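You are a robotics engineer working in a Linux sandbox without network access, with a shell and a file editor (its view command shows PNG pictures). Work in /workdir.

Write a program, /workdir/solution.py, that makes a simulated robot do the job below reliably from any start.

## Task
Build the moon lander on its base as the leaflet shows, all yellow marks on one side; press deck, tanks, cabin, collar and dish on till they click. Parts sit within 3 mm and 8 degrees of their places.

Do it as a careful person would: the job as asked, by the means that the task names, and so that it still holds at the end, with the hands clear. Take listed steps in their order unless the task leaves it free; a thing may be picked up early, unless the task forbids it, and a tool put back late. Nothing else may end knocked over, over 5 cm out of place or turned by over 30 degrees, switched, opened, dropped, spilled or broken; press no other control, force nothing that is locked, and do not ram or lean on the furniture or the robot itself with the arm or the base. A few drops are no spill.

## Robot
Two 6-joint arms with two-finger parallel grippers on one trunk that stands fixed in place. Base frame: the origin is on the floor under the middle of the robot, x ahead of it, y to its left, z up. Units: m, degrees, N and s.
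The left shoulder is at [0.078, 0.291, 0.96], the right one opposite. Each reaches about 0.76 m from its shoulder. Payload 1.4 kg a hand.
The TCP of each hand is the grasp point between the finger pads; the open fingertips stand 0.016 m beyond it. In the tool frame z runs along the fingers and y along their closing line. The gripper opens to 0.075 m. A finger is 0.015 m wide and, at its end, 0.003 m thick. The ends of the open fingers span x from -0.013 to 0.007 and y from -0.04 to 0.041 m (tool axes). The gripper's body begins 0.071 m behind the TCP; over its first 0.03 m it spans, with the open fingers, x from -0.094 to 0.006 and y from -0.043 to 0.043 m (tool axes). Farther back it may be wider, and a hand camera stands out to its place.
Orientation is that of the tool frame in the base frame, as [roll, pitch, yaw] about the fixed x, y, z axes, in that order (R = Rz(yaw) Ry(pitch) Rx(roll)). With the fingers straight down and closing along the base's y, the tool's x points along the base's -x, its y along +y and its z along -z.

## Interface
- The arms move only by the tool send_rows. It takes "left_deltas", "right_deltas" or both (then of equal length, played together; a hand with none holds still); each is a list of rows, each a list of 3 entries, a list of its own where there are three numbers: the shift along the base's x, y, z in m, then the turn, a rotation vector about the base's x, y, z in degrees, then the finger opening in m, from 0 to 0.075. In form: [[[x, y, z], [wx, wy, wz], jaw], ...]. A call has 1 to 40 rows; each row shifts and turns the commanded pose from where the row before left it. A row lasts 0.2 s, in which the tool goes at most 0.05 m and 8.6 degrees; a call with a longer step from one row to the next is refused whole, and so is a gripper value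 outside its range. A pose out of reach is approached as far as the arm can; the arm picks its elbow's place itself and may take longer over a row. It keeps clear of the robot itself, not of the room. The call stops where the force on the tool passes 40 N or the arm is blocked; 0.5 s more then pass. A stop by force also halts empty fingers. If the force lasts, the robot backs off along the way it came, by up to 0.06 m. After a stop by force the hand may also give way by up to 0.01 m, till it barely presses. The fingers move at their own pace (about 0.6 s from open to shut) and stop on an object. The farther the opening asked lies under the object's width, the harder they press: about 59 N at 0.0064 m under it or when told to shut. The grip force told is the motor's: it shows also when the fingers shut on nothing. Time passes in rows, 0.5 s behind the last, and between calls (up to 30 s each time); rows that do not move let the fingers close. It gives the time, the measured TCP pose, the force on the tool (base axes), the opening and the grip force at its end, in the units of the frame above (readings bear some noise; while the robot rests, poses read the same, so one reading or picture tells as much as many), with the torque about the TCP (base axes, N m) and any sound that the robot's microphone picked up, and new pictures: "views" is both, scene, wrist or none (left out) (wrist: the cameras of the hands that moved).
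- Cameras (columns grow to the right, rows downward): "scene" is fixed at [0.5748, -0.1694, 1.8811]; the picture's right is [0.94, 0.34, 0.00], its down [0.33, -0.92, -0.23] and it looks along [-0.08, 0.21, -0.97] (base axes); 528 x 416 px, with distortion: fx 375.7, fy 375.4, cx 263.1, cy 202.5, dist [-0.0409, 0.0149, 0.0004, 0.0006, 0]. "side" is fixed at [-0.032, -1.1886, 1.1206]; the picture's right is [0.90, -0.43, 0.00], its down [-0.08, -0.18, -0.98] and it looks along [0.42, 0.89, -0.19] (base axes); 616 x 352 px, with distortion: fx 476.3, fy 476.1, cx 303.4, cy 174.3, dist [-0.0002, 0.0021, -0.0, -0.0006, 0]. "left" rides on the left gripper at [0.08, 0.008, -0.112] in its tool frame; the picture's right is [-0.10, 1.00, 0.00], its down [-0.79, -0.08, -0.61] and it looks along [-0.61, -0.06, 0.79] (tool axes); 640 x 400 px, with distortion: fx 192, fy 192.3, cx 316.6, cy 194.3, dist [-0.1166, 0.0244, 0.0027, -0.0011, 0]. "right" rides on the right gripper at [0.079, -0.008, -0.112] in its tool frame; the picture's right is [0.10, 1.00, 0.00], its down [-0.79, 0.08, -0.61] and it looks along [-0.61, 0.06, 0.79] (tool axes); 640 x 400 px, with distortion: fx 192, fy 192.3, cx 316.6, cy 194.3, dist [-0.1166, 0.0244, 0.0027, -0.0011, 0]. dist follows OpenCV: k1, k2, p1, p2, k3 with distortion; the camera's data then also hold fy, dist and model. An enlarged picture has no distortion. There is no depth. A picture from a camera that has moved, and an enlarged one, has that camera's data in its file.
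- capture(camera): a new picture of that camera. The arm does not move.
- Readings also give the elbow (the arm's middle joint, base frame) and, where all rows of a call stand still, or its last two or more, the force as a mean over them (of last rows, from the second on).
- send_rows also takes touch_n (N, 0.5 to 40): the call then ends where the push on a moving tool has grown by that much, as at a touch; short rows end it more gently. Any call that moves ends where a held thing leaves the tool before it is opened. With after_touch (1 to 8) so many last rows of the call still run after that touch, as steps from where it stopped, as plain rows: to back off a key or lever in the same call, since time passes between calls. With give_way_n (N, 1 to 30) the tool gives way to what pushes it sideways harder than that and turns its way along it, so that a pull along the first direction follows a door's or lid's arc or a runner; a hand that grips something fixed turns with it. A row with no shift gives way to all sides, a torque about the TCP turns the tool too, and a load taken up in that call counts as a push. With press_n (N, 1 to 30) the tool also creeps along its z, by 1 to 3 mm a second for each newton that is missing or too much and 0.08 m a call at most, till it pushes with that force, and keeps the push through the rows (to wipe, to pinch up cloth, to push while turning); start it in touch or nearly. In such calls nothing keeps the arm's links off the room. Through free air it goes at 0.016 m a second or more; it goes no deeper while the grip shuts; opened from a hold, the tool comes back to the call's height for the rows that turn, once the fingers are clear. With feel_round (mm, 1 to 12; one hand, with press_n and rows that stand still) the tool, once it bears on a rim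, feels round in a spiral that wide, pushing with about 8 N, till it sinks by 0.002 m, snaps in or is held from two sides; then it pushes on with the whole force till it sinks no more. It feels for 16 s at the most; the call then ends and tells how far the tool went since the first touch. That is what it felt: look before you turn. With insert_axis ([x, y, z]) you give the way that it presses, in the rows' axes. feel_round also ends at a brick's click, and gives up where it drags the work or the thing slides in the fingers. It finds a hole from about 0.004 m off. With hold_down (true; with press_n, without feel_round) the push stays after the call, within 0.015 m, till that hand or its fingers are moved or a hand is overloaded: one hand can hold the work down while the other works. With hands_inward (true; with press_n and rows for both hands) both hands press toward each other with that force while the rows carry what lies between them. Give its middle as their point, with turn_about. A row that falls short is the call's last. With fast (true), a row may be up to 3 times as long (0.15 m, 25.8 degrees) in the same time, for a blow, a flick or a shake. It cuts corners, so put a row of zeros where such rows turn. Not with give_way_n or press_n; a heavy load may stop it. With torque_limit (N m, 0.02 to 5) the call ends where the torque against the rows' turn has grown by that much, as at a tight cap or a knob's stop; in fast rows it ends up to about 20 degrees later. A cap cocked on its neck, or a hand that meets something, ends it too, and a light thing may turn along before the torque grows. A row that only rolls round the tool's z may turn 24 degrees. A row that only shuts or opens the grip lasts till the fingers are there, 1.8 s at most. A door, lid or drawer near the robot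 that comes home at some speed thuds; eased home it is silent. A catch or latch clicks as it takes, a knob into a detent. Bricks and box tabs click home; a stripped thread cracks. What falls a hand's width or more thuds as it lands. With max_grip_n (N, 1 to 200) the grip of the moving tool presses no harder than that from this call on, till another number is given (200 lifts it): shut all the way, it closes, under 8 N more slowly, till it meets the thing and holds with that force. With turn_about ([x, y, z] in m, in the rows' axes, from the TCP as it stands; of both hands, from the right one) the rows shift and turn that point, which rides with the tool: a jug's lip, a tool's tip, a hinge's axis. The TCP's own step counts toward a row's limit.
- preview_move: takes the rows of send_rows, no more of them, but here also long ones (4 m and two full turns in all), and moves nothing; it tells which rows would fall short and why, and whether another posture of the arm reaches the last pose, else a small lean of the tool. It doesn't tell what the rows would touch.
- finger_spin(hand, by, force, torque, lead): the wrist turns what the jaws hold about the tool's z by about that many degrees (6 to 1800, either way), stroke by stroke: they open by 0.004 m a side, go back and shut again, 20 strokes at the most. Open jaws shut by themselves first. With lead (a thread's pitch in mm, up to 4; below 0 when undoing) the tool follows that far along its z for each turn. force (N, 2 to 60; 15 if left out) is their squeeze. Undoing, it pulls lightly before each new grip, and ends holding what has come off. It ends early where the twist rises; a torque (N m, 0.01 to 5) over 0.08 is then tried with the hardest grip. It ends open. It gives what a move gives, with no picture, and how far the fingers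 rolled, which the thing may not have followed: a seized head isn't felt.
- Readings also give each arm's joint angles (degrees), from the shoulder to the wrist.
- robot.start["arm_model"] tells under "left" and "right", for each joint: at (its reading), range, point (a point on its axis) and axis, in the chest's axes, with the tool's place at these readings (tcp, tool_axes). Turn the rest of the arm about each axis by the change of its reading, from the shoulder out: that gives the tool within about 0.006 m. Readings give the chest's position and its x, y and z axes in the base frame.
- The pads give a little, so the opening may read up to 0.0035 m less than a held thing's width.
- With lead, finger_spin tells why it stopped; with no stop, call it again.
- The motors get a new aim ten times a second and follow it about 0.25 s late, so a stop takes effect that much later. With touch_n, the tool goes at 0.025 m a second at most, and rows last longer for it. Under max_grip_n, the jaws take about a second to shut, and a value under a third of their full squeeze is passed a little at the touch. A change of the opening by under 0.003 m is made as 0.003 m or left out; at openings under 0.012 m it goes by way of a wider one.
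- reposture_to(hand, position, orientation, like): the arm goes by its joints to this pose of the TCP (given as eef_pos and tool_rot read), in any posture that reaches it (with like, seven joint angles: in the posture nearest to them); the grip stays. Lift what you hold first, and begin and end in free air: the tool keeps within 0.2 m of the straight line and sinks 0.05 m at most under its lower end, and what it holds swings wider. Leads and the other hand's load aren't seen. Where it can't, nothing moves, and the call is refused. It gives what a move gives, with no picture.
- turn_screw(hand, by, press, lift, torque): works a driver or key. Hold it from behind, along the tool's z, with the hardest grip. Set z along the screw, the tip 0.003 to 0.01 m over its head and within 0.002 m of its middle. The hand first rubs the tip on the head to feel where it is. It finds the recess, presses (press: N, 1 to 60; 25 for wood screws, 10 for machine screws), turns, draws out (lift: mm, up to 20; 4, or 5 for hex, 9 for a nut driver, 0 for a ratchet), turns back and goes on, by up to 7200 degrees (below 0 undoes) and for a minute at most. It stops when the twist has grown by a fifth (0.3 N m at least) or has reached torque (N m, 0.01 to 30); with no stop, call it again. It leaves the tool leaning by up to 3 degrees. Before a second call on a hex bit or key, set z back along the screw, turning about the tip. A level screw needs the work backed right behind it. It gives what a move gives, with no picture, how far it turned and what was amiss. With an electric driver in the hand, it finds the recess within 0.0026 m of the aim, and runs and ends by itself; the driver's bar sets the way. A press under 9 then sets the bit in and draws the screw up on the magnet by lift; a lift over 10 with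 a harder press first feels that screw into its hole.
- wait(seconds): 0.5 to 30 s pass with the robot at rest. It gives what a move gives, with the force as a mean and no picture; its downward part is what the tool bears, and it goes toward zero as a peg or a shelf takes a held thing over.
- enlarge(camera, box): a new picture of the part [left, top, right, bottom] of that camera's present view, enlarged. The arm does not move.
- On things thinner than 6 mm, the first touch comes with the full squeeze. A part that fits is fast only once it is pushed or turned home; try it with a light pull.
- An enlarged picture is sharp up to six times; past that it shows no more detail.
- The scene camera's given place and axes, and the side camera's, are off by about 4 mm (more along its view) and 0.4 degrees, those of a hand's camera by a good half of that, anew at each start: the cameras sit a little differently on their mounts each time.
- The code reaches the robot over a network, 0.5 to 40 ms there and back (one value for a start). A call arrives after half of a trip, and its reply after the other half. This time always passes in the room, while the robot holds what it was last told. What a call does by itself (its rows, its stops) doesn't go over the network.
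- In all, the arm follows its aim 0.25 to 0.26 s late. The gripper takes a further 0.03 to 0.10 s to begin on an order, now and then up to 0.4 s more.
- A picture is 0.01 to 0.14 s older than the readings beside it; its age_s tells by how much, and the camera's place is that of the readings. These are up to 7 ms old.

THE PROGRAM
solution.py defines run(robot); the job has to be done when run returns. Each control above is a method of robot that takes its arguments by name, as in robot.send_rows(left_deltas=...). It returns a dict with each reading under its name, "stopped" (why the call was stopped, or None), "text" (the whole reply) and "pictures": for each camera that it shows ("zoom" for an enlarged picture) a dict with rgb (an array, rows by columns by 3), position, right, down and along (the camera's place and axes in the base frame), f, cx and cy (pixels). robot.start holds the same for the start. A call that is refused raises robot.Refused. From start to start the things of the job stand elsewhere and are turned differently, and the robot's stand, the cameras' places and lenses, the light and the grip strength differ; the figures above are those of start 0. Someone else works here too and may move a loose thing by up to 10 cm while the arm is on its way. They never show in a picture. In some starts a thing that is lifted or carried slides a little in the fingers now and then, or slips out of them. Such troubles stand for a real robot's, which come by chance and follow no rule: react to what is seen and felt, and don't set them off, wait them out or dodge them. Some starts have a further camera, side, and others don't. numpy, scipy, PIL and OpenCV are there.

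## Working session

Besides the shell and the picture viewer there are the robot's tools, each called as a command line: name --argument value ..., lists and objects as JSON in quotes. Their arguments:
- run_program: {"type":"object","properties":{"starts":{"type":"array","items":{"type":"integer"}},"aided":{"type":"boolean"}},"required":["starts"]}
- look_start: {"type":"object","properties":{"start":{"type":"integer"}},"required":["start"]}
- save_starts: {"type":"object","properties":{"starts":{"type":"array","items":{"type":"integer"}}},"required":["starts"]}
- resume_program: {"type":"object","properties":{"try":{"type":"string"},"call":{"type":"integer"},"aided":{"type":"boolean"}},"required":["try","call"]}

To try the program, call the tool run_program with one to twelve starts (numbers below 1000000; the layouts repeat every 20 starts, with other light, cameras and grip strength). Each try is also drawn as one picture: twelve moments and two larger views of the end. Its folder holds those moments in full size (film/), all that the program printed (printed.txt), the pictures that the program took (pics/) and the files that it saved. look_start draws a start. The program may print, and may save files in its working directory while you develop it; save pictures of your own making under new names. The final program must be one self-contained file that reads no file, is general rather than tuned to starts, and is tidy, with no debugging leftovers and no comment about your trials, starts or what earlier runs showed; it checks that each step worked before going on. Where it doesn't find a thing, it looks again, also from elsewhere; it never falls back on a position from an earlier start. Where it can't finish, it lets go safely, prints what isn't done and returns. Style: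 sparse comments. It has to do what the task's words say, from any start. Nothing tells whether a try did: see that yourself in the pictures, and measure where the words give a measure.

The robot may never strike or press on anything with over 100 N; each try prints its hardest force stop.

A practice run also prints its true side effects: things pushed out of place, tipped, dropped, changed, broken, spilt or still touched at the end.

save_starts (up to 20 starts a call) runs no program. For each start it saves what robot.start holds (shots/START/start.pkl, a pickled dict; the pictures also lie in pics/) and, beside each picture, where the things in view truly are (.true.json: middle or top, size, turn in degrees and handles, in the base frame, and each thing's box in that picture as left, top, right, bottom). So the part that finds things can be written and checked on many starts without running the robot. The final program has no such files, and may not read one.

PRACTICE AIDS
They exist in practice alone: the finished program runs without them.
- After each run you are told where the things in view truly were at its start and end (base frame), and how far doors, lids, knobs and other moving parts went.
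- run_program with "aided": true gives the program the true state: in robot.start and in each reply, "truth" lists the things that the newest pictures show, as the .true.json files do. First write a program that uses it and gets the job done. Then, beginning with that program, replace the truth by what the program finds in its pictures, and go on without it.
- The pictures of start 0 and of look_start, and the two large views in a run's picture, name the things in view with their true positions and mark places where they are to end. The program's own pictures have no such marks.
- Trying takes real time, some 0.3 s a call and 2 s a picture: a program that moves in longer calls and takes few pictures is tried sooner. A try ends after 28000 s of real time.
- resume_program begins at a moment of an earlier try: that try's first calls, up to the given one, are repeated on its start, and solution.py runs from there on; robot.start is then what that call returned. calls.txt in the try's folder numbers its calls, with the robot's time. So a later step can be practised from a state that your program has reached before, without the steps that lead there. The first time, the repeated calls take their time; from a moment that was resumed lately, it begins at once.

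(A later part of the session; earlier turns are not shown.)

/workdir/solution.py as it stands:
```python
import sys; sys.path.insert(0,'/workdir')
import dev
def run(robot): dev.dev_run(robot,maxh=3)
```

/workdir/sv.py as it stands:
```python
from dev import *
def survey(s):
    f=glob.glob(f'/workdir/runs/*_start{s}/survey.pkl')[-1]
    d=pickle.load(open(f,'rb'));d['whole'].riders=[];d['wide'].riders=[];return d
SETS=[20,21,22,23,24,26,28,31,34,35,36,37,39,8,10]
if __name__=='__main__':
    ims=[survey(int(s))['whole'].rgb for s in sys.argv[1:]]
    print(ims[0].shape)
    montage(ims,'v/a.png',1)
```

```bash
cd /workdir; cat src/h_scan.py; cat al.py p3.py sf.py lg.sh
```

```text
# Ranges of brightness, red less green and blue less green, in logarithms, once the light is allowed for.
PALETTE = {
    "table": [(-1.0, 0.5, 0.27, 0.37, -0.23, -0.12)],
    "mat": [(-1.1, 0.25, -0.5, -0.14, 0.1, 0.22)],
    "label": [(0.2, 0.8, 0.12, 0.25, -0.22, -0.06), (-2.0, 0.2, 0.05, 0.28, -0.25, 0.1)],
    "moon": [(-0.5, 0.38, 0.15, 0.21, 0.01, 0.06)],
    "wood": [(-1.3, 0.5, 0.22, 0.46, -0.46, -0.18)],
    "white": [(-0.2, 1.2, 0.07, 0.21, -0.04, 0.15), (-0.9, 0.1, -0.02, 0.24, -0.1, 0.13)],
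    "cream": [(-0.7, 0.9, 0.13, 0.25, -0.11, 0.03)],
    "grey": [(-0.3, 0.6, 0.1, 0.17, 0.08, 0.14)],
    "chrome": [(-2.5, 1.2, -0.08, 0.24, -0.06, 0.2), (-2.5, -0.3, -0.55, 0.4, -0.25, 0.22)],
    "dark": [(-2.5, -0.1, -0.08, 0.21, 0.02, 0.2), (-2.5, -0.8, -0.55, 0.22, -0.04, 0.25)],
    "gold": [(-2.0, 0.7, -0.3, 0.55, -1.8, -0.42), (-2.0, -0.7, -0.35, 0.2, -0.5, -0.15)],
    "yellow": [(-0.9, 0.6, 0.12, 0.45, -1.9, -0.6)],
    "orange": [(-1.6, 0.3, 0.6, 1.15, -1.3, -0.25)],
    "red": [(-0.8, 0.3, 0.75, 1.45, -0.1, 0.1)],
    "copper": [(-2.0, 0.3, 0.42, 0.56, -0.42, -0.16), (-2.0, -0.7, 0.2, 0.56, -0.42, -0.1)],
    "blue": [(-1.0, 1.2, -0.2, 0.16, 0.25, 0.95), (0.4, 1.2, 0.0, 0.16, 0.1, 0.3)]}
COLOURS = list(PALETTE)
MAT_TONE, TABLE_TONE = np.array([[-0.185, -0.315, 0.175], [0.185, 0.315, -0.175]], np.float32)
OUTLOOKS = np.array([turn(EZ, 137.508 * k) @ [np.sqrt(1 - z * z), 0, z] for k, z in enumerate(np.linspace(-1, 1, 130))])


def likeness(tones, colour):
    ranges = np.array(PALETTE[colour], np.float32)
    off = [np.maximum(np.maximum(r[::2] - tones, tones - r[1::2]), 0) * np.float32([7, 32, 32]) for r in ranges]
    return np.exp(-np.min([np.einsum("...c,...c", d, d) for d in off], 0))


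def grown(mask, by):
    return cv2.dilate(mask.astype(np.uint8), cv2.getStructuringElement(cv2.MORPH_ELLIPSE, (2 * by + 1,) * 2)) > 0


def filled(mask):
    hull = cv2.convexHull(np.argwhere(mask)[:, ::-1].astype(np.int32)) if mask.any() else np.zeros((1, 2), np.int32)
    return cv2.fillConvexPoly(np.zeros(mask.shape, np.uint8), hull, 1) > 0


@functools.cache
def looks(shape, count=48):
    """For each outlook, points of the surface that show, their colours, and the area of the whole.
    Small patches of colour get more than their share of the points."""
    step, out = min(shape.radius / 16, 0.0018), []
    grid = np.stack(np.meshgrid(*[np.arange(-shape.radius, shape.radius, step)] * 2, [-1]), -1).reshape(-1, 3)
    for outlook in OUTLOOKS:
        eye, rays = shape.centre + outlook, grid @ swing(EZ, outlook).T
        depth, colours = shape.cast(eye, rays)
        hit = np.flatnonzero(np.isfinite(depth))
        codes = np.array([COLOURS.index(c) for c in colours[hit]])
        order = np.argsort(codes, kind="stable")
        share = np.cumsum(np.bincount(codes)[codes[order]] ** -0.4)
        k = order[np.searchsorted(share, (np.arange(count) + np.arange(count) * 0.618 % 1) / count * share[-1])]
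        out.append((outlook + rays[hit[k]] * depth[hit[k], None], codes[k], len(hit) * step ** 2))
    return [np.array(v) for v in zip(*out)]


def attitudes(kind):
    """Sets of orientations in which to look for a thing: one for each way it usually lies, and one for all others."""
    sets = [turn(EZ, np.arange(0, 360, 360 if kind.round and R[2, 2] > 0.99 else 8)) @ R for R in kind.rests]
    if kind.round:
        return sets + [np.array([swing(EZ, up) for up in OUTLOOKS])]
    yaws = turn(EZ, np.arange(0, 360, 18))
    return sets + [np.vstack([yaws @ swing(up, EZ) for up in OUTLOOKS])] * bool(kind.seats)


def at_rest(kind, R):
    """What would point up, in the thing's own axes, in the nearest of the ways in which it usually lies."""
    up, ups = R[..., None, 2, :], np.array([rest[2] for rest in kind.rests])
    if kind.round:
        ups = unit(up * [1, 1, 0]) * norm(ups[:, :2])[:, None] + ups * EZ
    ups = np.broadcast_to(ups, up.shape[:-2] + ups.shape[-2:])
    return np.take_along_axis(ups, angle(up, ups).argmin(-1)[..., None, None], -2)[..., 0, :]


def unrest(kind, R):
    return angle(R[..., 2, :], at_rest(kind, R))


def levelled(part):
    R = swing(part.T[:3, :3] @ at_rest(part.kind, part.T[:3, :3]), EZ) @ part.T[:3, :3]
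    return frame(R, part.centre - R @ part.shape.centre)


class Scan:
    """A view from above, with the evidence at each pixel that a part of each colour lies there."""

    def __init__(self, view, world, known):
        self.view, self.world, self.known = view, world, list(known)
        self.small = small = view.halved()
        image = np.log(cv2.GaussianBlur(small.rgb.astype(np.float32), (0, 0), 0.5) + 5)
        tones = np.dstack([image.mean(2), image[..., 0] - image[..., 1], image[..., 2] - image[..., 1]])
        self.depth, codes = np.full(tones.shape[:2], np.inf), np.zeros(tones.shape[:2], int)
        for thing in known:
            at, depth, colours = self.rendered(thing)
            nearer = depth < self.depth[at]
            self.depth[at], codes[at] = np.where(nearer, depth, self.depth[at]), np.where(nearer, colours, codes[at])
        shown = ~grown(small.rgb.max(2) == 0, 2)
        tones -= np.median(tones[shown & (codes == COLOURS.index("mat"))], 0) - MAT_TONE
        table = (likeness(tones, "table") > 0.5) & (codes == 0)
        if table.sum() > 1000:
            tones -= (np.median(tones[table], 0) - TABLE_TONE) / 2
        tones[(small.rgb > 248).sum(2) > 1] = 0.8, 0.14, 0.07
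        self.like = np.array([likeness(tones, colour) for colour in COLOURS])
        self.plain = np.max([self.like[k] * grown(codes == k, 2) for k in np.unique(codes)], 0)
        lit = (self.like[:2].max(0) > 0.5) & (tones[..., 0] > -0.35)
        floor = (lit.sum(1) < 0.4 * shown.sum(1)) & ~np.logical_or.accumulate((codes > 0).any(1)[::-1])[::-1]
        self.top, self.open = ~np.logical_or.accumulate(floor)[:, None] & shown, shown
        border = grown(cv2.Canny((codes + 20 * self.top).astype(np.uint8) * 6, 1, 1), 2)
        self.plain[border] = cv2.morphologyEx(self.plain, cv2.MORPH_CLOSE, np.ones((3, 3)))[border]
        cover = self.depth < small.T[2, 3] - world.mat.T[2, 3] - 0.02
        against = (1 - self.like) * (0.4 + 0.6 * self.plain) * np.where(cover, 0.15, 1).astype(np.float32)
        self.evidence = np.where(self.top, self.like * (1 - self.plain) - against, 0.8 * self.like - 0.5)
        self.shut(~shown)

    def shut(self, mask):
        self.open &= ~mask
        self.evidence[:, mask], self.blurs = -0.15, {}

    def rendered(self, thing):
        """The pixels that a thing covers, how far below the camera it is there, and its colours."""
        view = self.small
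        uv = view.pixels(thing.corners)
        low, high = (np.clip(v, 0, view.size).astype(int) for v in (uv.min(0), uv.max(0) + 2))
        rows, columns = np.mgrid[low[1]:high[1], low[0]:high[0]].reshape(2, -1)
        rays, T = view.rays(np.c_[columns, rows]), inv(thing.T) @ view.T
        depth, colours = thing.shape.cast(T[:3, 3], rays / rays[:, 2:] @ T[:3, :3].T)
        hit = np.isfinite(depth)
        return (rows[hit], columns[hit]), depth[hit], np.array([COLOURS.index(c) for c in colours[hit]], int)

    def claim(self, part):
        mask = np.zeros(self.open.shape, bool)
        mask[self.rendered(part)[0]] = True
        self.shut(grown(mask, 1))
        self.known.append(part)

    def blobs(self, colours, least):
        """Patches of these colours that nothing explains."""
        mask = self.evidence[colours].max(0) > 0.4
        count, labels = cv2.connectedComponents(grown(cv2.medianBlur(mask.astype(np.uint8), 3), 4).astype(np.uint8))
        sizes = np.bincount(labels[mask], minlength=count) * (2 * GRAIN) ** 2
        return [(labels == k) & mask for k in range(1, count) if sizes[k] > least]

    def merit(self, kind, R, centres, blur):
        """How well the colours fit a part in each orientation R, for each of the points that go with it."""
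        if blur not in self.blurs:
            self.blurs[blur] = np.array([cv2.GaussianBlur(e, (0, 0), blur) for e in self.evidence])
        view, (_, height, width) = self.small, self.evidence.shape
        middle = centres.mean(-2)
        outlook = (np.einsum("nji,nj->ni", R, view.T[:3, 3] - middle * np.ones((len(R), 1))) @ OUTLOOKS.T).argmax(1)
        points, codes, area = (v[outlook] for v in looks(kind.shape))
        anchor = view.pixels(middle)[..., None, :]
        pixels = np.rint(view.pixels(middle[..., None, :] + points @ R.transpose(0, 2, 1))).astype(np.int32)
        index = (codes * height + pixels[..., 1]) * width + pixels[..., 0]
        shifts = np.rint(view.pixels(centres) - anchor).astype(np.int32) @ [1, width]
        shifts = np.broadcast_to(shifts, (len(R), shifts.shape[-1]))
        means = [self.blurs[blur].take(index[k:k + 60, None] + shifts[k:k + 60, :, None], mode="clip").mean(2)
                 for k in range(0, len(R), 60)]
        size = np.sqrt(area / looks(kind.shape)[2].mean())
        return np.vstack(means) * size[:, None]

    def guesses(self, kind, blob, R):
        """The poses near the orientations R, all unlike, that fit the colours of a blob best, each with its merit."""
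        rng, shape = np.random.default_rng(0), kind.shape
        step = int(np.clip(shape.radius / (20 * GRAIN), 2, 5))
        pixels = np.argwhere(grown(blob, int(shape.radius / (10 * GRAIN)))[::step, ::step])[:, ::-1] * step
        below = self.depth[blob]
        level = self.view.T[2, 3] - np.median(below) if np.isfinite(below).mean() > 0.5 else self.world.mat.T[2, 3]
        centres = self.small.on_plane(pixels, level + 0.4 * shape.radius)
        merit = self.merit(kind, R, centres, 0.75 * step)
        tilt = 0.12 * (unrest(kind, R).max() > 1)
        best = np.argsort(-merit.max(1))[:45]
        R, centres = R[best], centres[merit[best].argmax(1)]
        for size in (1, 1, 0.7, 0.7, 0.5, 0.5, 0.3, 0.3):
            twist = rng.normal(size=(len(R), 24, 6)) * size * [0.002, 0.002, 0, tilt, tilt, 0.09] * rng.random((len(R), 24, 1))
            twist[:, 0] = 0
            T = nudged(frame(R, centres)[:, None], twist)
            merit = self.merit(kind, T[..., :3, :3].reshape(-1, 3, 3), T[..., :3, 3].reshape(-1, 1, 3), 1.0).reshape(len(R), -1)
            T = T[np.arange(len(R)), merit.argmax(1)]
            R, centres = T[:, :3, :3], T[:, :3, 3]
        chosen, axes = [], [2] if kind.round else [0, 1, 2]
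        for k in np.argsort(-merit.max(1)):
            if all(angle(R[k].T[axes], U[:3, :3].T[axes]).max() > 16 + 12 * kind.round or norm(apply(U, shape.centre) - centres[k]) > 0.008
                   for _, U in chosen):
                chosen.append((merit[k].max(), frame(R[k], centres[k] - R[k] @ shape.centre)))
        return chosen[:8 if kind.round else 5]

    def grounded(self, kind, T):
        """The pose moved along the line of sight to the lowest place that has room for the part."""
        points = apply(T, kind.shape.points[kind.shape.lot < 200 / len(kind.shape.lot)])
        points -= 0.002 * unit((points - points.mean(0)) * [1, 1, 0])
        ray = self.view.T[:3, 3] - apply(T, kind.shape.centre)
        rises = self.world.mat.T[2, 3] + MAT.low[2] - points[:, 2].min() + np.arange(0, 0.13, 0.0005)
        shifts = rises[:, None] * ray / ray[2]
        fixed = [thing for thing in self.known if not thing.kind or thing.seat is not None]
        give = [0.0002 if thing.shape in (MAT, BASE) else 0.003 for thing in fixed]
        free = (gaps(points + shifts[:, None], np.zeros(len(points)), fixed, 0.001) + give).min(1) > 0
        return shifted(T, shifts[free.argmax()])

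    def oddity(self, part):
        """How unlikely it is that a part lies as it does: legs lean on things, and others tip down over edges."""
        tilt = unrest(part.kind, part.T[:3, :3])
        if tilt < 0.1 or part.kind.name == "leg":
            return min(tilt / 60, 0.08)
        level = self.grounded(part.kind, levelled(part))
        raised = (part.centre - apply(level, part.shape.centre))[2]
        return min(tilt / 15, 0.06 if tilt < 45 and raised < 0.0005 else 0.35) + np.clip(60 * raised, 0, 0.1)

    def judged(self, kind, T, tilt):
        """The part fitted to the picture near a pose, with a score from its edges and colours."""
        T = self.grounded(kind, T)
        part = Thing(kind.shape, T, kind)
        others = [(thing.shape, thing.T, 0.0) for thing in self.known[1:]]
        sights = [Sight(self.view.around(part.corners, 30), kind.shape, others)]
        found = fit(sights, T, hinged(T, frame(p=part.centre), [2, 2, 0.3], [tilt, tilt, 8]), 2)
        part.T = self.grounded(kind, found.T)
        at, depth, codes = self.rendered(part)
        shows = self.open[at] & (depth < self.depth[at] + 0.004)
        mask = np.zeros(self.open.shape, bool)
        mask[at] = True
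        missed = self.evidence[:, grown(mask, 5) & ~grown(mask, 1) & self.top].max(0, initial=0).sum()
        colour = (self.evidence[codes, *at][shows].sum() - 0.7 * missed) / max(shows.sum(), 0.5 * len(shows), 1)
        odd = self.oddity(part)
        part.why = found.score, colour, odd  #DEV
        return found.score + colour - odd, part

    def best_of(self, kind, guesses):
        top = max(merit for merit, _ in guesses)
        poses = [T for merit, T in guesses if merit > 0.65 * top]
        if kind.ways == 1 and kind.name != "leg":
            poses += [max(guesses, key=lambda guess: guess[0])[1] @ frame(turn(EZ, 180))]
        fits = [self.judged(kind, T, 6.0 if unrest(kind, T[:3, :3]) > 0.1 else 0.001) for T in poses]
        for _, part in sorted(fits, key=lambda pair: -pair[0])[:2 * bool(kind.seats)]:
            fits += [self.judged(kind, part.T, 14.0), self.judged(kind, levelled(part), 0.001)]
        for sc, q in fits * bool(os.environ.get("W")): log("      ", round(sc, 2), np.round(q.why, 2), np.round(q.T[2, :3], 2), np.round(q.centre, 3))  #DEV
        return max(fits, key=lambda pair: pair[0])

    def leaflet(self):
        """Shuts out the card that leans behind the mat, and gives the room that it takes."""
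        mat = self.world.mat.T
        white = self.evidence[[COLOURS.index("white"), COLOURS.index("cream")]].max(0) > 0.3
        rows, columns = np.nonzero(white)
        white[rows, columns] = apply(inv(mat), self.small.on_plane(np.c_[columns, rows], mat[2, 3]))[:, 0] > MAT.high[0] + 0.01
        card = largest(white)
        if card.any(0).sum() * 2 * GRAIN < 0.15:
            return []
        self.shut(grown(filled(card), 3))
        hull = cv2.approxPolyDP(cv2.convexHull(np.argwhere(card)[:, ::-1].astype(np.int32)), 2, True)[:, 0]
        hull = self.small.on_plane(hull, mat[2, 3] + MAT.low[2])
        a, b = max(zip(hull, np.roll(hull, 1, 0)), key=lambda ends: min(abs((ends[0] - ends[1])[1]), 0.12) - (ends[0] + ends[1])[0] / 4)
        along = unit(b - a) * np.sign((b - a)[1])
        T = frame(np.stack([np.cross(along, EZ), along, EZ], 1) @ turn(EY, 30), (a + b) / 2)
        return [box_thing((0, -norm(b - a) / 2 - 0.01, 0), (0.03, norm(b - a) / 2 + 0.01, 0.28), T)]

    def find(self, kind, count):
        """Up to so many things of a kind."""
        _, codes, area = looks(kind.shape)
        colours = np.flatnonzero(np.bincount(codes.ravel()) > 0.08 * codes.size)
        found, guesses, fits = [], {}, {}
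        while len(found) < count:
            merits = {}
            for blob in self.blobs(colours, 0.2 * np.median(area)):
                key = np.flatnonzero(blob).tobytes()
                if key not in guesses:
                    guesses[key] = [guess for R in attitudes(kind) for guess in self.guesses(kind, blob, R)]
                merits[key] = max(merit for merit, _ in guesses[key])
            score, part = 0, None
            for key in sorted(merits, key=merits.get, reverse=True)[:6]:
                if merits[key] > max(0.5 * max(merits.values()), 0.05) and score < 1.55:
                    fits[key] = fits.get(key) or self.best_of(kind, guesses[key])
                    score, part = max((score, part), fits[key], key=lambda pair: pair[0])
            log("  found", kind.name, round(score, 2), part and np.round(part.why, 2), np.round(list(merits.values()), 2), [round(float(fits[k][0]), 2) for k in merits if k in fits])  #DEV
            if score < 0.6:
                break
            part.score = score  #DEV
            found.append(part)
            self.claim(part)
            fits = {key: pair for key, pair in fits.items() if norm(pair[1].centre - part.centre) > 2 * kind.shape.radius}
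        return found
# al.py run [from to]: one line per move
import sys,glob,re
a,b=(float(v) for v in (sys.argv[2:4]+['0','1e9'][len(sys.argv[2:4]):]))
for f in sorted(glob.glob(f'/workdir/runs/{sys.argv[1]}*/out.txt')):
  print('##',f.split('/')[-2]);n=0;cur=''
  def flush():
    global cur,n
    if n: cur+=f' a{n}'
    n=0
  for l in open(f):
    l=re.sub(r' +',' ',l.strip()).replace('[ ','[').replace(' ]',']').replace('. ',' ').replace('.]',']')
    m=re.match(r'([\d.]+) (.*)',l)
    if not m:
        if 'Error' in l or l.startswith('dev.'): cur+='\n'+l
        continue
    t,l=float(m[1]),m[2]
    if not a<=t<=b: continue
    if l.startswith('=='):
        flush();w=l.split(' q ');g=re.findall(r'\[(.*?)\]',w[1]);x=w[0][3:].replace(' left',' L').replace(' right',' R').replace('hand over','HO').replace('set down','SD')
        cur+=('\n' if ' pick' in x else ' |')+f'{t:.0f} '+(x if ' pick' in x else re.sub(r'^(\w+ tank|\w+) ','',x))+(f' z[{g[2]}] c{l.split()[-1]}' if ' fit' in x else '')
    elif l.startswith('miss'): n+=1
    elif l.startswith('NOTE sunk'): flush();w=l.split();cur+=f' s({w[4]},{w[6]},{w[8]})'
    elif l.startswith('pushed'): flush();cur+=' p'+l.split()[1]
    elif l.startswith('REPLY'): flush();cur+=' SNAP' if 'snap' in l else ' <'+l[6:].split('[')[-1][1:70]+'>'
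    elif l.startswith('STUDY') and re.search(r'(p\d+|SNAP)$',cur) and not cur.endswith('p6'): cur+=' ='+re.findall(r'\[(.*?)\]',l)[0].replace(' ',',')
    elif l.startswith(('HITCH','NOTE','cpu')): flush();cur+=f'\n   {t:.0f} '+l.replace(' < advance < build','')[:150]
  flush();print(cur.strip())
from sv import *
class R_: pass
def found_world(s):
    w=true_world(s);M=survey(s)['mat'];w2=World(Thing(MAT,M),Thing(BASE,M@frame(p=[.03,0,0])),Thing(RACK,M@frame(p=[.115,-.27,0])))
    w2.clutter=[box_thing((0,-.3,0),(.01,.25,.25),M@frame(turn(EY,35),[.2,0,-.009]))]
    w2.parts=[Thing(KINDS[n].shape,T,KINDS[n]) for n,T in pickle.load(open(f'v/parts{s}.pkl','rb'))];return w2
def sim(s,only=None):
    w=found_world(s);r=R_();r.start=pickle.load(open(f'shots/{s%20}/start.pkl','rb'));arms=[Arm(r,h) for h in HANDS];out=[]
    for step in STEPS:
        for part in sorted(w.loose(step),key=lambda p:-p.centre[2]):
            t0=time.process_time();holder=None;txt=[];seat=None;tl=angle(part.T[:3,2],EZ)
            if not only or part.kind.name in only:
              P=Plan(w,arms,part,[])
              for n in range(8):
                m=P.next_move(holder)
                if m is None: txt.append(f'NONE@{part.centre.round(2)}');break
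                T=m.T@m.grip.T;lean=angle(T[:3,2],-EZ)
                txt.append(f"{m.verb[0]}{m.arm.name[0].upper()}"+(f"{m.cost:.0f}" if n==0 or m.verb=='fit' else '')+(f"/{lean:.0f}" if m.verb=='fit' else ''))
                if m.verb=='fit': seat=m.seat;break
                part.T=m.T
                if m.verb=='set down': holder=None
                else: holder=m.arm;holder.grip=m.grip
              if len(txt)!=2 or m is None or m.cost>2: out.append(f"{part.kind.name[:2]}{tl:.0f}:{'-'.join(txt)}"+(f"({time.process_time()-t0:.0f}s)" if time.process_time()-t0>4 else ''))
            S=w.seats(part.kind);seat=list(S)[0] if seat is None else seat;part.T=S[seat];part.seat=seat
    print(s,w.base.T[:2,3].round(2),' '.join(out),flush=True)
if __name__=='__main__':
  for s in eval(sys.argv[1]): sim(s,sys.argv[2:])
# sf.py run cols scale n[+m] ...   draws logged fits
from dev import *
run,cols,scale=sys.argv[1],int(sys.argv[2]),float(sys.argv[3]);ims=[]
for a in sys.argv[4:]:
    im=None
    for n,col in zip(a.split('+'),((255,0,255),(255,255,0),(0,255,0))):
        S,prior,root,X=load_fit(run,n.rstrip('r'));im=draw_fit(S,X,im=im,col=col) if n[-1]!='r' else np.clip(S[0].view.rgb*1.5,0,255).astype(np.uint8)
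    cv2.putText(im,a,(4,18),0,.6,(255,255,255),2);ims.append(cv2.resize(im,None,fx=scale,fy=scale,interpolation=cv2.INTER_AREA))
montage(ims,'v/a.png',cols)
#!/bin/bash
# lg.sh run [from to] : condensed log
f=$(ls -d /workdir/runs/$1*/out.txt | head -1)
awk -v a=${2:-0} -v b=${3:-99999} '($1 ~ /^[0-9.]+$/ && $1+0>=a && $1+0<=b) || (b==99999 && $1 !~ /^[0-9.]+$/)' $f | sed -E 's/ +/ /g; s/\[ /[/g; s/ \]/]/g; s/\. / /g; s/\.\]/]/g' | cut -c1-${W:-170}
```

```bash
cd /workdir; ls runs | tail -12; python al.py 015_start28; python al.py 015_start37; python al.py 015_start22 | tail -12; python al.py 015_start21 | tail -8; ls runs/015_start28 | head -20
```

```text
013_start36
013_start37
013_start39
014_start21
014_start22
014_start28
015_start21
015_start22
015_start28
015_start30
015_start37
015_start39
## 015_start28
8 NOTE survey 16 loose []
50 bell pick L 0.0 |68 fit L 0.0 z[0.3 -0 -1] c38 a3 s(-1.5,0.3,-6.9) p4 =0.42,-0.18,-0
92 rover pick R 0.2 |112 fit R 0.1 z[-0 0.4 -0.9] c74 a3 s(-0.7,0.1,-2.7) p4 =0.36,-0.55,0.51
131 deck pick L 0.0 |150 fit L 0.0 z[0.3 -0 -1] c106 a5 s(-0.4,-0.3,0.5) p6 s(-0.7,0.2,-13.1) SNAP p13 =-0.48,0.24,-0.06
178 leg pick R 0.6 |197 fit R 0.4 z[-0.4 -0 -0.9] c148 a3 s(-0.6,0.1,-8.3) p4 =0.57,-0.02,0.66
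213 leg pick R 0.9 |228 fit R 1.0 z[-0.3 -0 -1] c176 a6 s(1.6,-0.1,1.6) p6 s(1.6,-0.2,1.5) s(1.7,-0.2,1.6) p6 s(1.8,-0.3,1.5) a5 s(-0.5,-0.1,-8.9) p4 =0.27,0.35,0.67
274 leg pick R 13.0 |295 HO L 6.2 |341 fit L 0.2 z[0.4 -0 -0.9] c251 a3 s(-0.5,-0.3,-2.1) p4 =0.26,0.33,0.47
361 leg pick R 8.5 |386 HO L 6.9 |419 fit L 1.0 z[-0 -0 -1] c298 a2 s(0.3,-0.1,-0.5) p6 s(0.1,-0.5,-9.2) p4 =-0.08,0.5,0.3
442 orange tank pick L 0.4 |455 fit L 0.0 z[0.3 -0 -1] c324 a4 s(-1.1,-0.2,-2.3) p13 p19 p25 p31 =-0.76,0.45,5.05 p13 p19 p25 p31 =-0.53,0.64,4.91 p13 p19 p25 p31 =-0.46,0.71,4.88
   496 HITCH fit the orange tank does not go home |499 fit L 0.8 z[0.2 -0 -1] c356 a7 s(-0.4,0.2,-3.1) p13 SNAP p19 =1.32,-0.12,-1.83
528 orange tank pick R 0.5 |551 fit R 0.3 z[0.6 0 -0.8] c392 a6 s(-0.5,0.3,-4.0) p13 SNAP p19 =0.01,-0.1,0.27
579 white tank pick L 0.4 |598 fit L 0.0 z[0.3 0 -1] c425 a4 s(-0.2,-0.3,-6.8) p13 SNAP p19 =0.16,0.02,-0.37
622 white tank pick L 1.0 |636 fit L 0.4 z[0.3 -0 -1] c454 a6 s(-3.7,1.1,-1.4) a4 s(-2.2,0.6,-1.3) s(-2.3,0.7,-1.2) s(-2.3,0.7,-1.2) s(-2.4,0.8,-1.2) a10 s(1.0,-0.7,-8.3) SNAP p13 =1.44,0.22,-1.3
701 cabin pick L 0.1 |717 fit L 0.0 z[0.3 -0.2 -0.9] c524 a6 s(0.0,-0.1,-7.5) SNAP p13 =0.34,-0.17,0.14
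744 wing pick R 0.4 |769 fit R 0.0 z[-0.4 0 -0.9] c559 a2 s(-0.4,-0.1,-9.3) p4 =-0.09,-0.22,0.4
785 wing pick L 0.9 |812 fit L 0.7 z[-0.6 0 -0.8] c587 a2 s(-0.2,0.3,-5.3) p4 =-0.02,0.36,0.67
830 collar pick R 1.1 |846 fit R 0.5 z[0.3 0 -1] c611 a5 s(-0.3,0.1,-5.5) SNAP p13 =0.02,-0.01,-0.08
871 dish pick R 0.0 |886 fit R 0.0 z[0.4 0 -0.9] c641 a5 s(-0.5,0.1,-5.2) SNAP p13 =-0.48,-0.01,1.38
   915 cpu 83 real 1524 MB 459
## 015_start37
9 NOTE survey 16 loose []
50 bell pick L 0.0 |71 fit L 0.0 z[0.3 -0 -1] c50 a3 s(-1.5,-0.4,-7.2) p4 =-0.49,0.2,0.03
95 rover pick R 0.3 |114 fit R 0.0 z[0 0.5 -0.9] c85 a4 s(0.0,-0.2,-1.2) p6 s(-0.1,0.1,-4.5) p4 =0.04,0.05,0.93
137 deck pick L 0.0 <stopped in row 6 (left hand): the held thing left the tool; the comma>
   160 HITCH send < follow < lift < pick the left arm was stopped
   169 NOTE survey 14 loose []
169 deck pick L 0.1 |199 fit L 0.0 z[-0 -0.3 -1] c166 a5 s(-0.2,-0.6,-9.5) p13 SNAP p19 =0.56,0.51,0.38
224 leg pick L 10.9 |239 SD L 9.3
255 leg pick L 3.9 |268 fit L 0.0 z[0 -0.8 -0.6] c222 a4 s(-0.3,0.1,-3.8) p4 =-0.16,0.55,-0.21
291 leg pick R 12.7 |314 HO L 5.5 |350 fit L 0.3 z[-0.4 -0 -0.9] c269 a4 s(-1.0,0.2,-3.8) p4 =0.72,0.44,0.78
369 leg pick R 6.2 |389 HO L 6.0 |417 fit L 0.7 z[-0.3 0 -1] c314 a3 s(-0.6,-0.5,-6.5) p4 =0.63,-0.52,0.64
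436 leg pick R 6.5 |461 HO L 6.3 |501 fit L 0.1 z[0.4 -0 -0.9] c366 a3 s(0.5,0.3,-5.9) p4 =0.88,-0.13,0.21
521 white tank pick L 0.4 |536 fit L 0.0 z[0.3 0 -1] c391 a6 s(-0.6,-0.1,-4.7) p13 SNAP p19 =-0.03,0.05,-0.03
562 white tank pick L 1.0 |576 fit L 0.9 z[0.4 0 -0.9] c424 a4 s(-1.9,-0.3,-0.4) p6 s(-1.4,-0.3,-0.2) s(-1.4,-0.3,-0.1) p6 s(-1.2,-0.3,-0.2) a1 s(-1.0,-0.3,-0.2) p6 s(-1.0,-0.3,-0.2) s(-1.0,-0.3,-0.2) p6 s(-1.0,-0.3,-0.1) a9 s(1.0,-0.3,-7.3) SNAP p13 =0.23,-0.04,-0.46
638 orange tank pick L 0.4 |652 fit L 0.0 z[0.3 0 -1] c491 a3 s(-0.3,0.1,-7.0) p13 SNAP p19 =-0.01,-0.04,-0.24
673 orange tank pick L 0.8 |691 fit L 0.2 z[0.3 -0 -1] c519 a3 s(-1.1,-0.9,-1.3) p6 s(-1.0,-1.1,-1.3) s(-1.0,-1.2,-1.2) p6 s(-1.0,-1.1,-1.2) a4 s(-3.8,-1.2,-1.2) a4 s(-0.1,-1.0,-1.4) p6 s(-0.2,-1.3,-1.2) s(-0.3,-1.4,-1.2) p6 s(-0.3,-1.3,-1.2) a1 s(-2.4,-1.4,-1.2) a3 s(-3.4,-0.2,-1.0) a9 s(2.9,-0.7,-1.4)
   781 HITCH engage < fit the orange tank does not find its peg |783 fit L 2.1 z[0.3 -0 -1] c601 a3 s(0.7,0.7,-8.4) p13 SNAP p19 =1.33,-0.24,-1.61
802 cabin pick L 0.1 |824 fit L 0.2 z[0.2 -0.1 -1] c631 a2 s(0.1,0.2,-6.9) SNAP p13 =-0.05,-0.13,0.13
842 wing pick R 0.4 |862 fit R 0.0 z[-0.4 0 -0.9] c656 a3 s(-0.4,0.1,-7.3) p4 =0.3,-0.19,0.68
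881 wing pick L 0.5 |900 fit L 0.1 z[-0.4 -0 -0.9] c682 a4 s(-0.3,0.0,-6.1) p4 =0.43,0.29,0.81
920 collar pick R 0.7 |939 fit R 0.8 z[0.4 -0 -0.9] c712 a8 s(0.1,0.1,-6.1) SNAP p13 =0.39,-0.04,-0.39
968 dish pick R 0.6 |982 fit R 0.0 z[0.6 0 -0.8] c748 a5 s(-1.1,0.1,-3.9) SNAP p13 =-0.52,-0.01,1.21
   1011 cpu 103 real 1627 MB 461
561 orange tank pick L 0.8 |579 fit L 1.3 z[0.6 -0 -0.8] c417 a4 s(-1.3,0.1,-0.7) SNAP p6 s(1.0,0.1,-8.8) p13 p19 p25 p31 =1.05,-0.01,-0.88
608 white tank pick L 0.3 |620 fit L 0.3 z[0.5 -0 -0.9] c450 a5 s(-0.6,-0.0,-5.0) p13 SNAP p19 =0.1,-0.03,-0.1
646 white tank pick L 6.4 |660 fit L 6.5 z[0.6 0 -0.8] c480 a7 s(1.5,-0.4,-0.7) p6 s(1.8,0.3,-7.8) SNAP p13 =1.75,-0.61,-1.06
   692 HITCH straight < lift < fit the left arm cannot reach
   700 NOTE survey 6 loose []
700 orange tank pick L 2.2 |725 fit L 2.5 z[0.8 0 -0.6] c536 a7 s(-1.7,0.0,-0.2) p6 s(1.0,-0.3,-7.0) SNAP p13 =1.66,0.02,-0.32
755 cabin pick L 1.7 |774 fit L 0.5 z[0.7 0.4 -0.6] c575 a3 s(-0.2,0.5,-1.2) p6 s(0.7,0.3,-7.5) p13 SNAP p19 =0.47,0.04,0.53
800 wing pick L 8.4 |815 HO R 8.0 |853 fit R 1.0 z[-0.1 -1 0] c624 a4 s(-0.0,-0.2,-0.2) p6 s(1.1,-0.5,-0.2) s(0.9,-0.3,-0.3) p6 s(0.7,-0.1,-0.2) a4 s(-2.0,0.5,-0.3) s(-2.2,0.5,-0.3) s(-2.6,0.4,-0.3) a5 s(0.9,-0.4,-0.3) p6 s(1.3,0.4,-0.2) s(1.1,0.1,-0.2) p6 s(1.0,0.2,-0.1) a3 s(-0.3,-0.4,-0.3) p6 s(-0.2,0.2,-0.3) s(-0.8,0.2,-0.3) p6 s(0.4,0.2,-0.1) a3 s(-2.4,0.1,-0.3) a3 s(2.2,0.3,-0.2)
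   949 HITCH engage < fit the wing does not find its peg |951 fit R 2.6 z[-0.1 -1 -0] c713 a3 s(0.0,-0.4,-0.2) p6 s(1.9,-0.1,0.0) a5 s(-1.7,-0.3,-0.2) p6 s(0.4,0.7,-0.2) s(0.6,0.5,-0.1) p6 s(0.5,0.7,-0.0) a3 s(1.4,0.3,-0.2) p6 s(1.7,-0.5,-0.1) s(1.2,-0.5,-0.1) p6 s(0.9,-0.1,-0.0) a4 s(-0.0,0.7,-0.3) p6 s(0.6,-0.3,-0.1) s(0.7,-0.5,-0.1) p6 s(0.4,-0.1,0.0) a3 s(-3.2,0.5,-0.1) a3 s(0.5,1.8,-0.3)
   1039 HITCH engage < fit the wing does not find its peg
   1039 NOTE aborted
   1039 cpu 95 real 1735 MB 460
395 leg pick L 3.9 |412 fit L 0.0 z[0.1 -0.8 -0.6] c305 a5 s(-1.1,-0.4,-5.1) p4 =0.16,1.06,0.03
439 leg pick R 7.5 |465 HO L 7.3 |498 fit L 0.2 z[-0.4 0.4 -0.8] c354 a3 s(-0.9,0.1,-4.1) p4 =0.53,-0.6,0.45
518 leg pick R 10.5 |540 SD R 9.7
557 leg pick L 5.7 |580 HO R 5.5 |617 fit R 0.3 z[0.4 0 -0.9] c424 a2 s(-1.2,1.0,0.7) p6 s(-1.1,1.1,0.5) s(-0.9,1.3,0.4) p6 s(-0.7,1.5,0.4) a4 s(-1.5,0.4,0.3) p6 s(-1.0,0.7,0.1) s(-0.9,0.7,0.0) p6 s(-0.5,0.9,-0.1) a5 s(-0.1,0.1,0.3) p6 s(0.2,0.2,0.2) s(0.4,0.3,0.1) p6 s(0.7,0.3,0.1) a1 s(1.2,0.1,0.2) p6 s(1.8,2.1,-10.7) a8 s(-3.3,-0.5,0.1) a14 s(0.6,0.7,0.1) p6 s(0.4,0.4,0.3) s(0.3,0.2,0.3) p6 s(0.3,0.2,0.3)
   745 HITCH engage < fit the leg does not find its peg |748 fit R 2.2 z[0.4 0 -0.9] c545 a6 s(-1.1,0.6,0.5) p6 s(-1.1,0.4,0.6) s(-0.6,0.5,0.5) p6 s(-0.0,0.6,0.3) a8 s(-2.0,0.7,0.0) s(-1.6,1.0,-0.2) s(-1.3,1.3,-0.3) p6 s(-1.0,1.5,-0.5) a14 s(-1.7,1.4,0.9) s(-1.7,1.4,1.0) s(-1.8,1.3,1.1) s(-1.8,1.2,1.2) a11 s(-1.1,-0.2,1.0) p6 s(-1.0,-0.4,1.1) s(-0.9,-0.4,1.2) p6 s(-0.8,-0.6,1.4) a1 s(-1.8,0.5,1.2) p6 s(-1.5,0.4,1.2) s(-1.3,0.3,1.3) p6 s(-0.8,0.4,1.1) a1
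   881 HITCH straight < align < engage < fit the right arm cannot reach
   881 NOTE aborted
   881 cpu 100 real 1524 MB 460
calls.txt
dbg
film
film.png
moves.txt
out.txt
pics
printed.txt
solution.py
```

View /workdir/start0/pics/000_side.png

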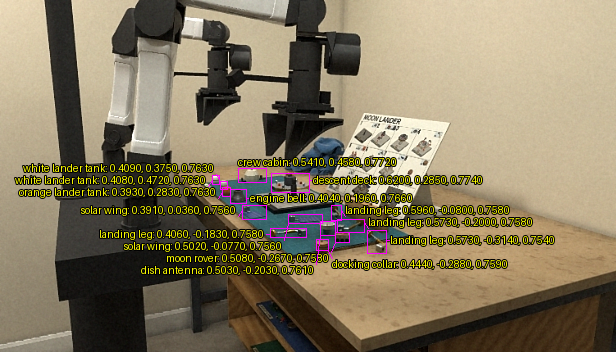

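```bash
cd /workdir; grep -l feel_round *.py runs/*/solution.py 2>/dev/null; grep -n "feel_round" *.py | cut -c1-260; grep -h -i "feel\|felt" runs/0*/calls.txt runs/0*/printed.txt runs/0*/out.txt 2>/dev/null | cut -c1-300 | head -20
```

```text
(no output)
```

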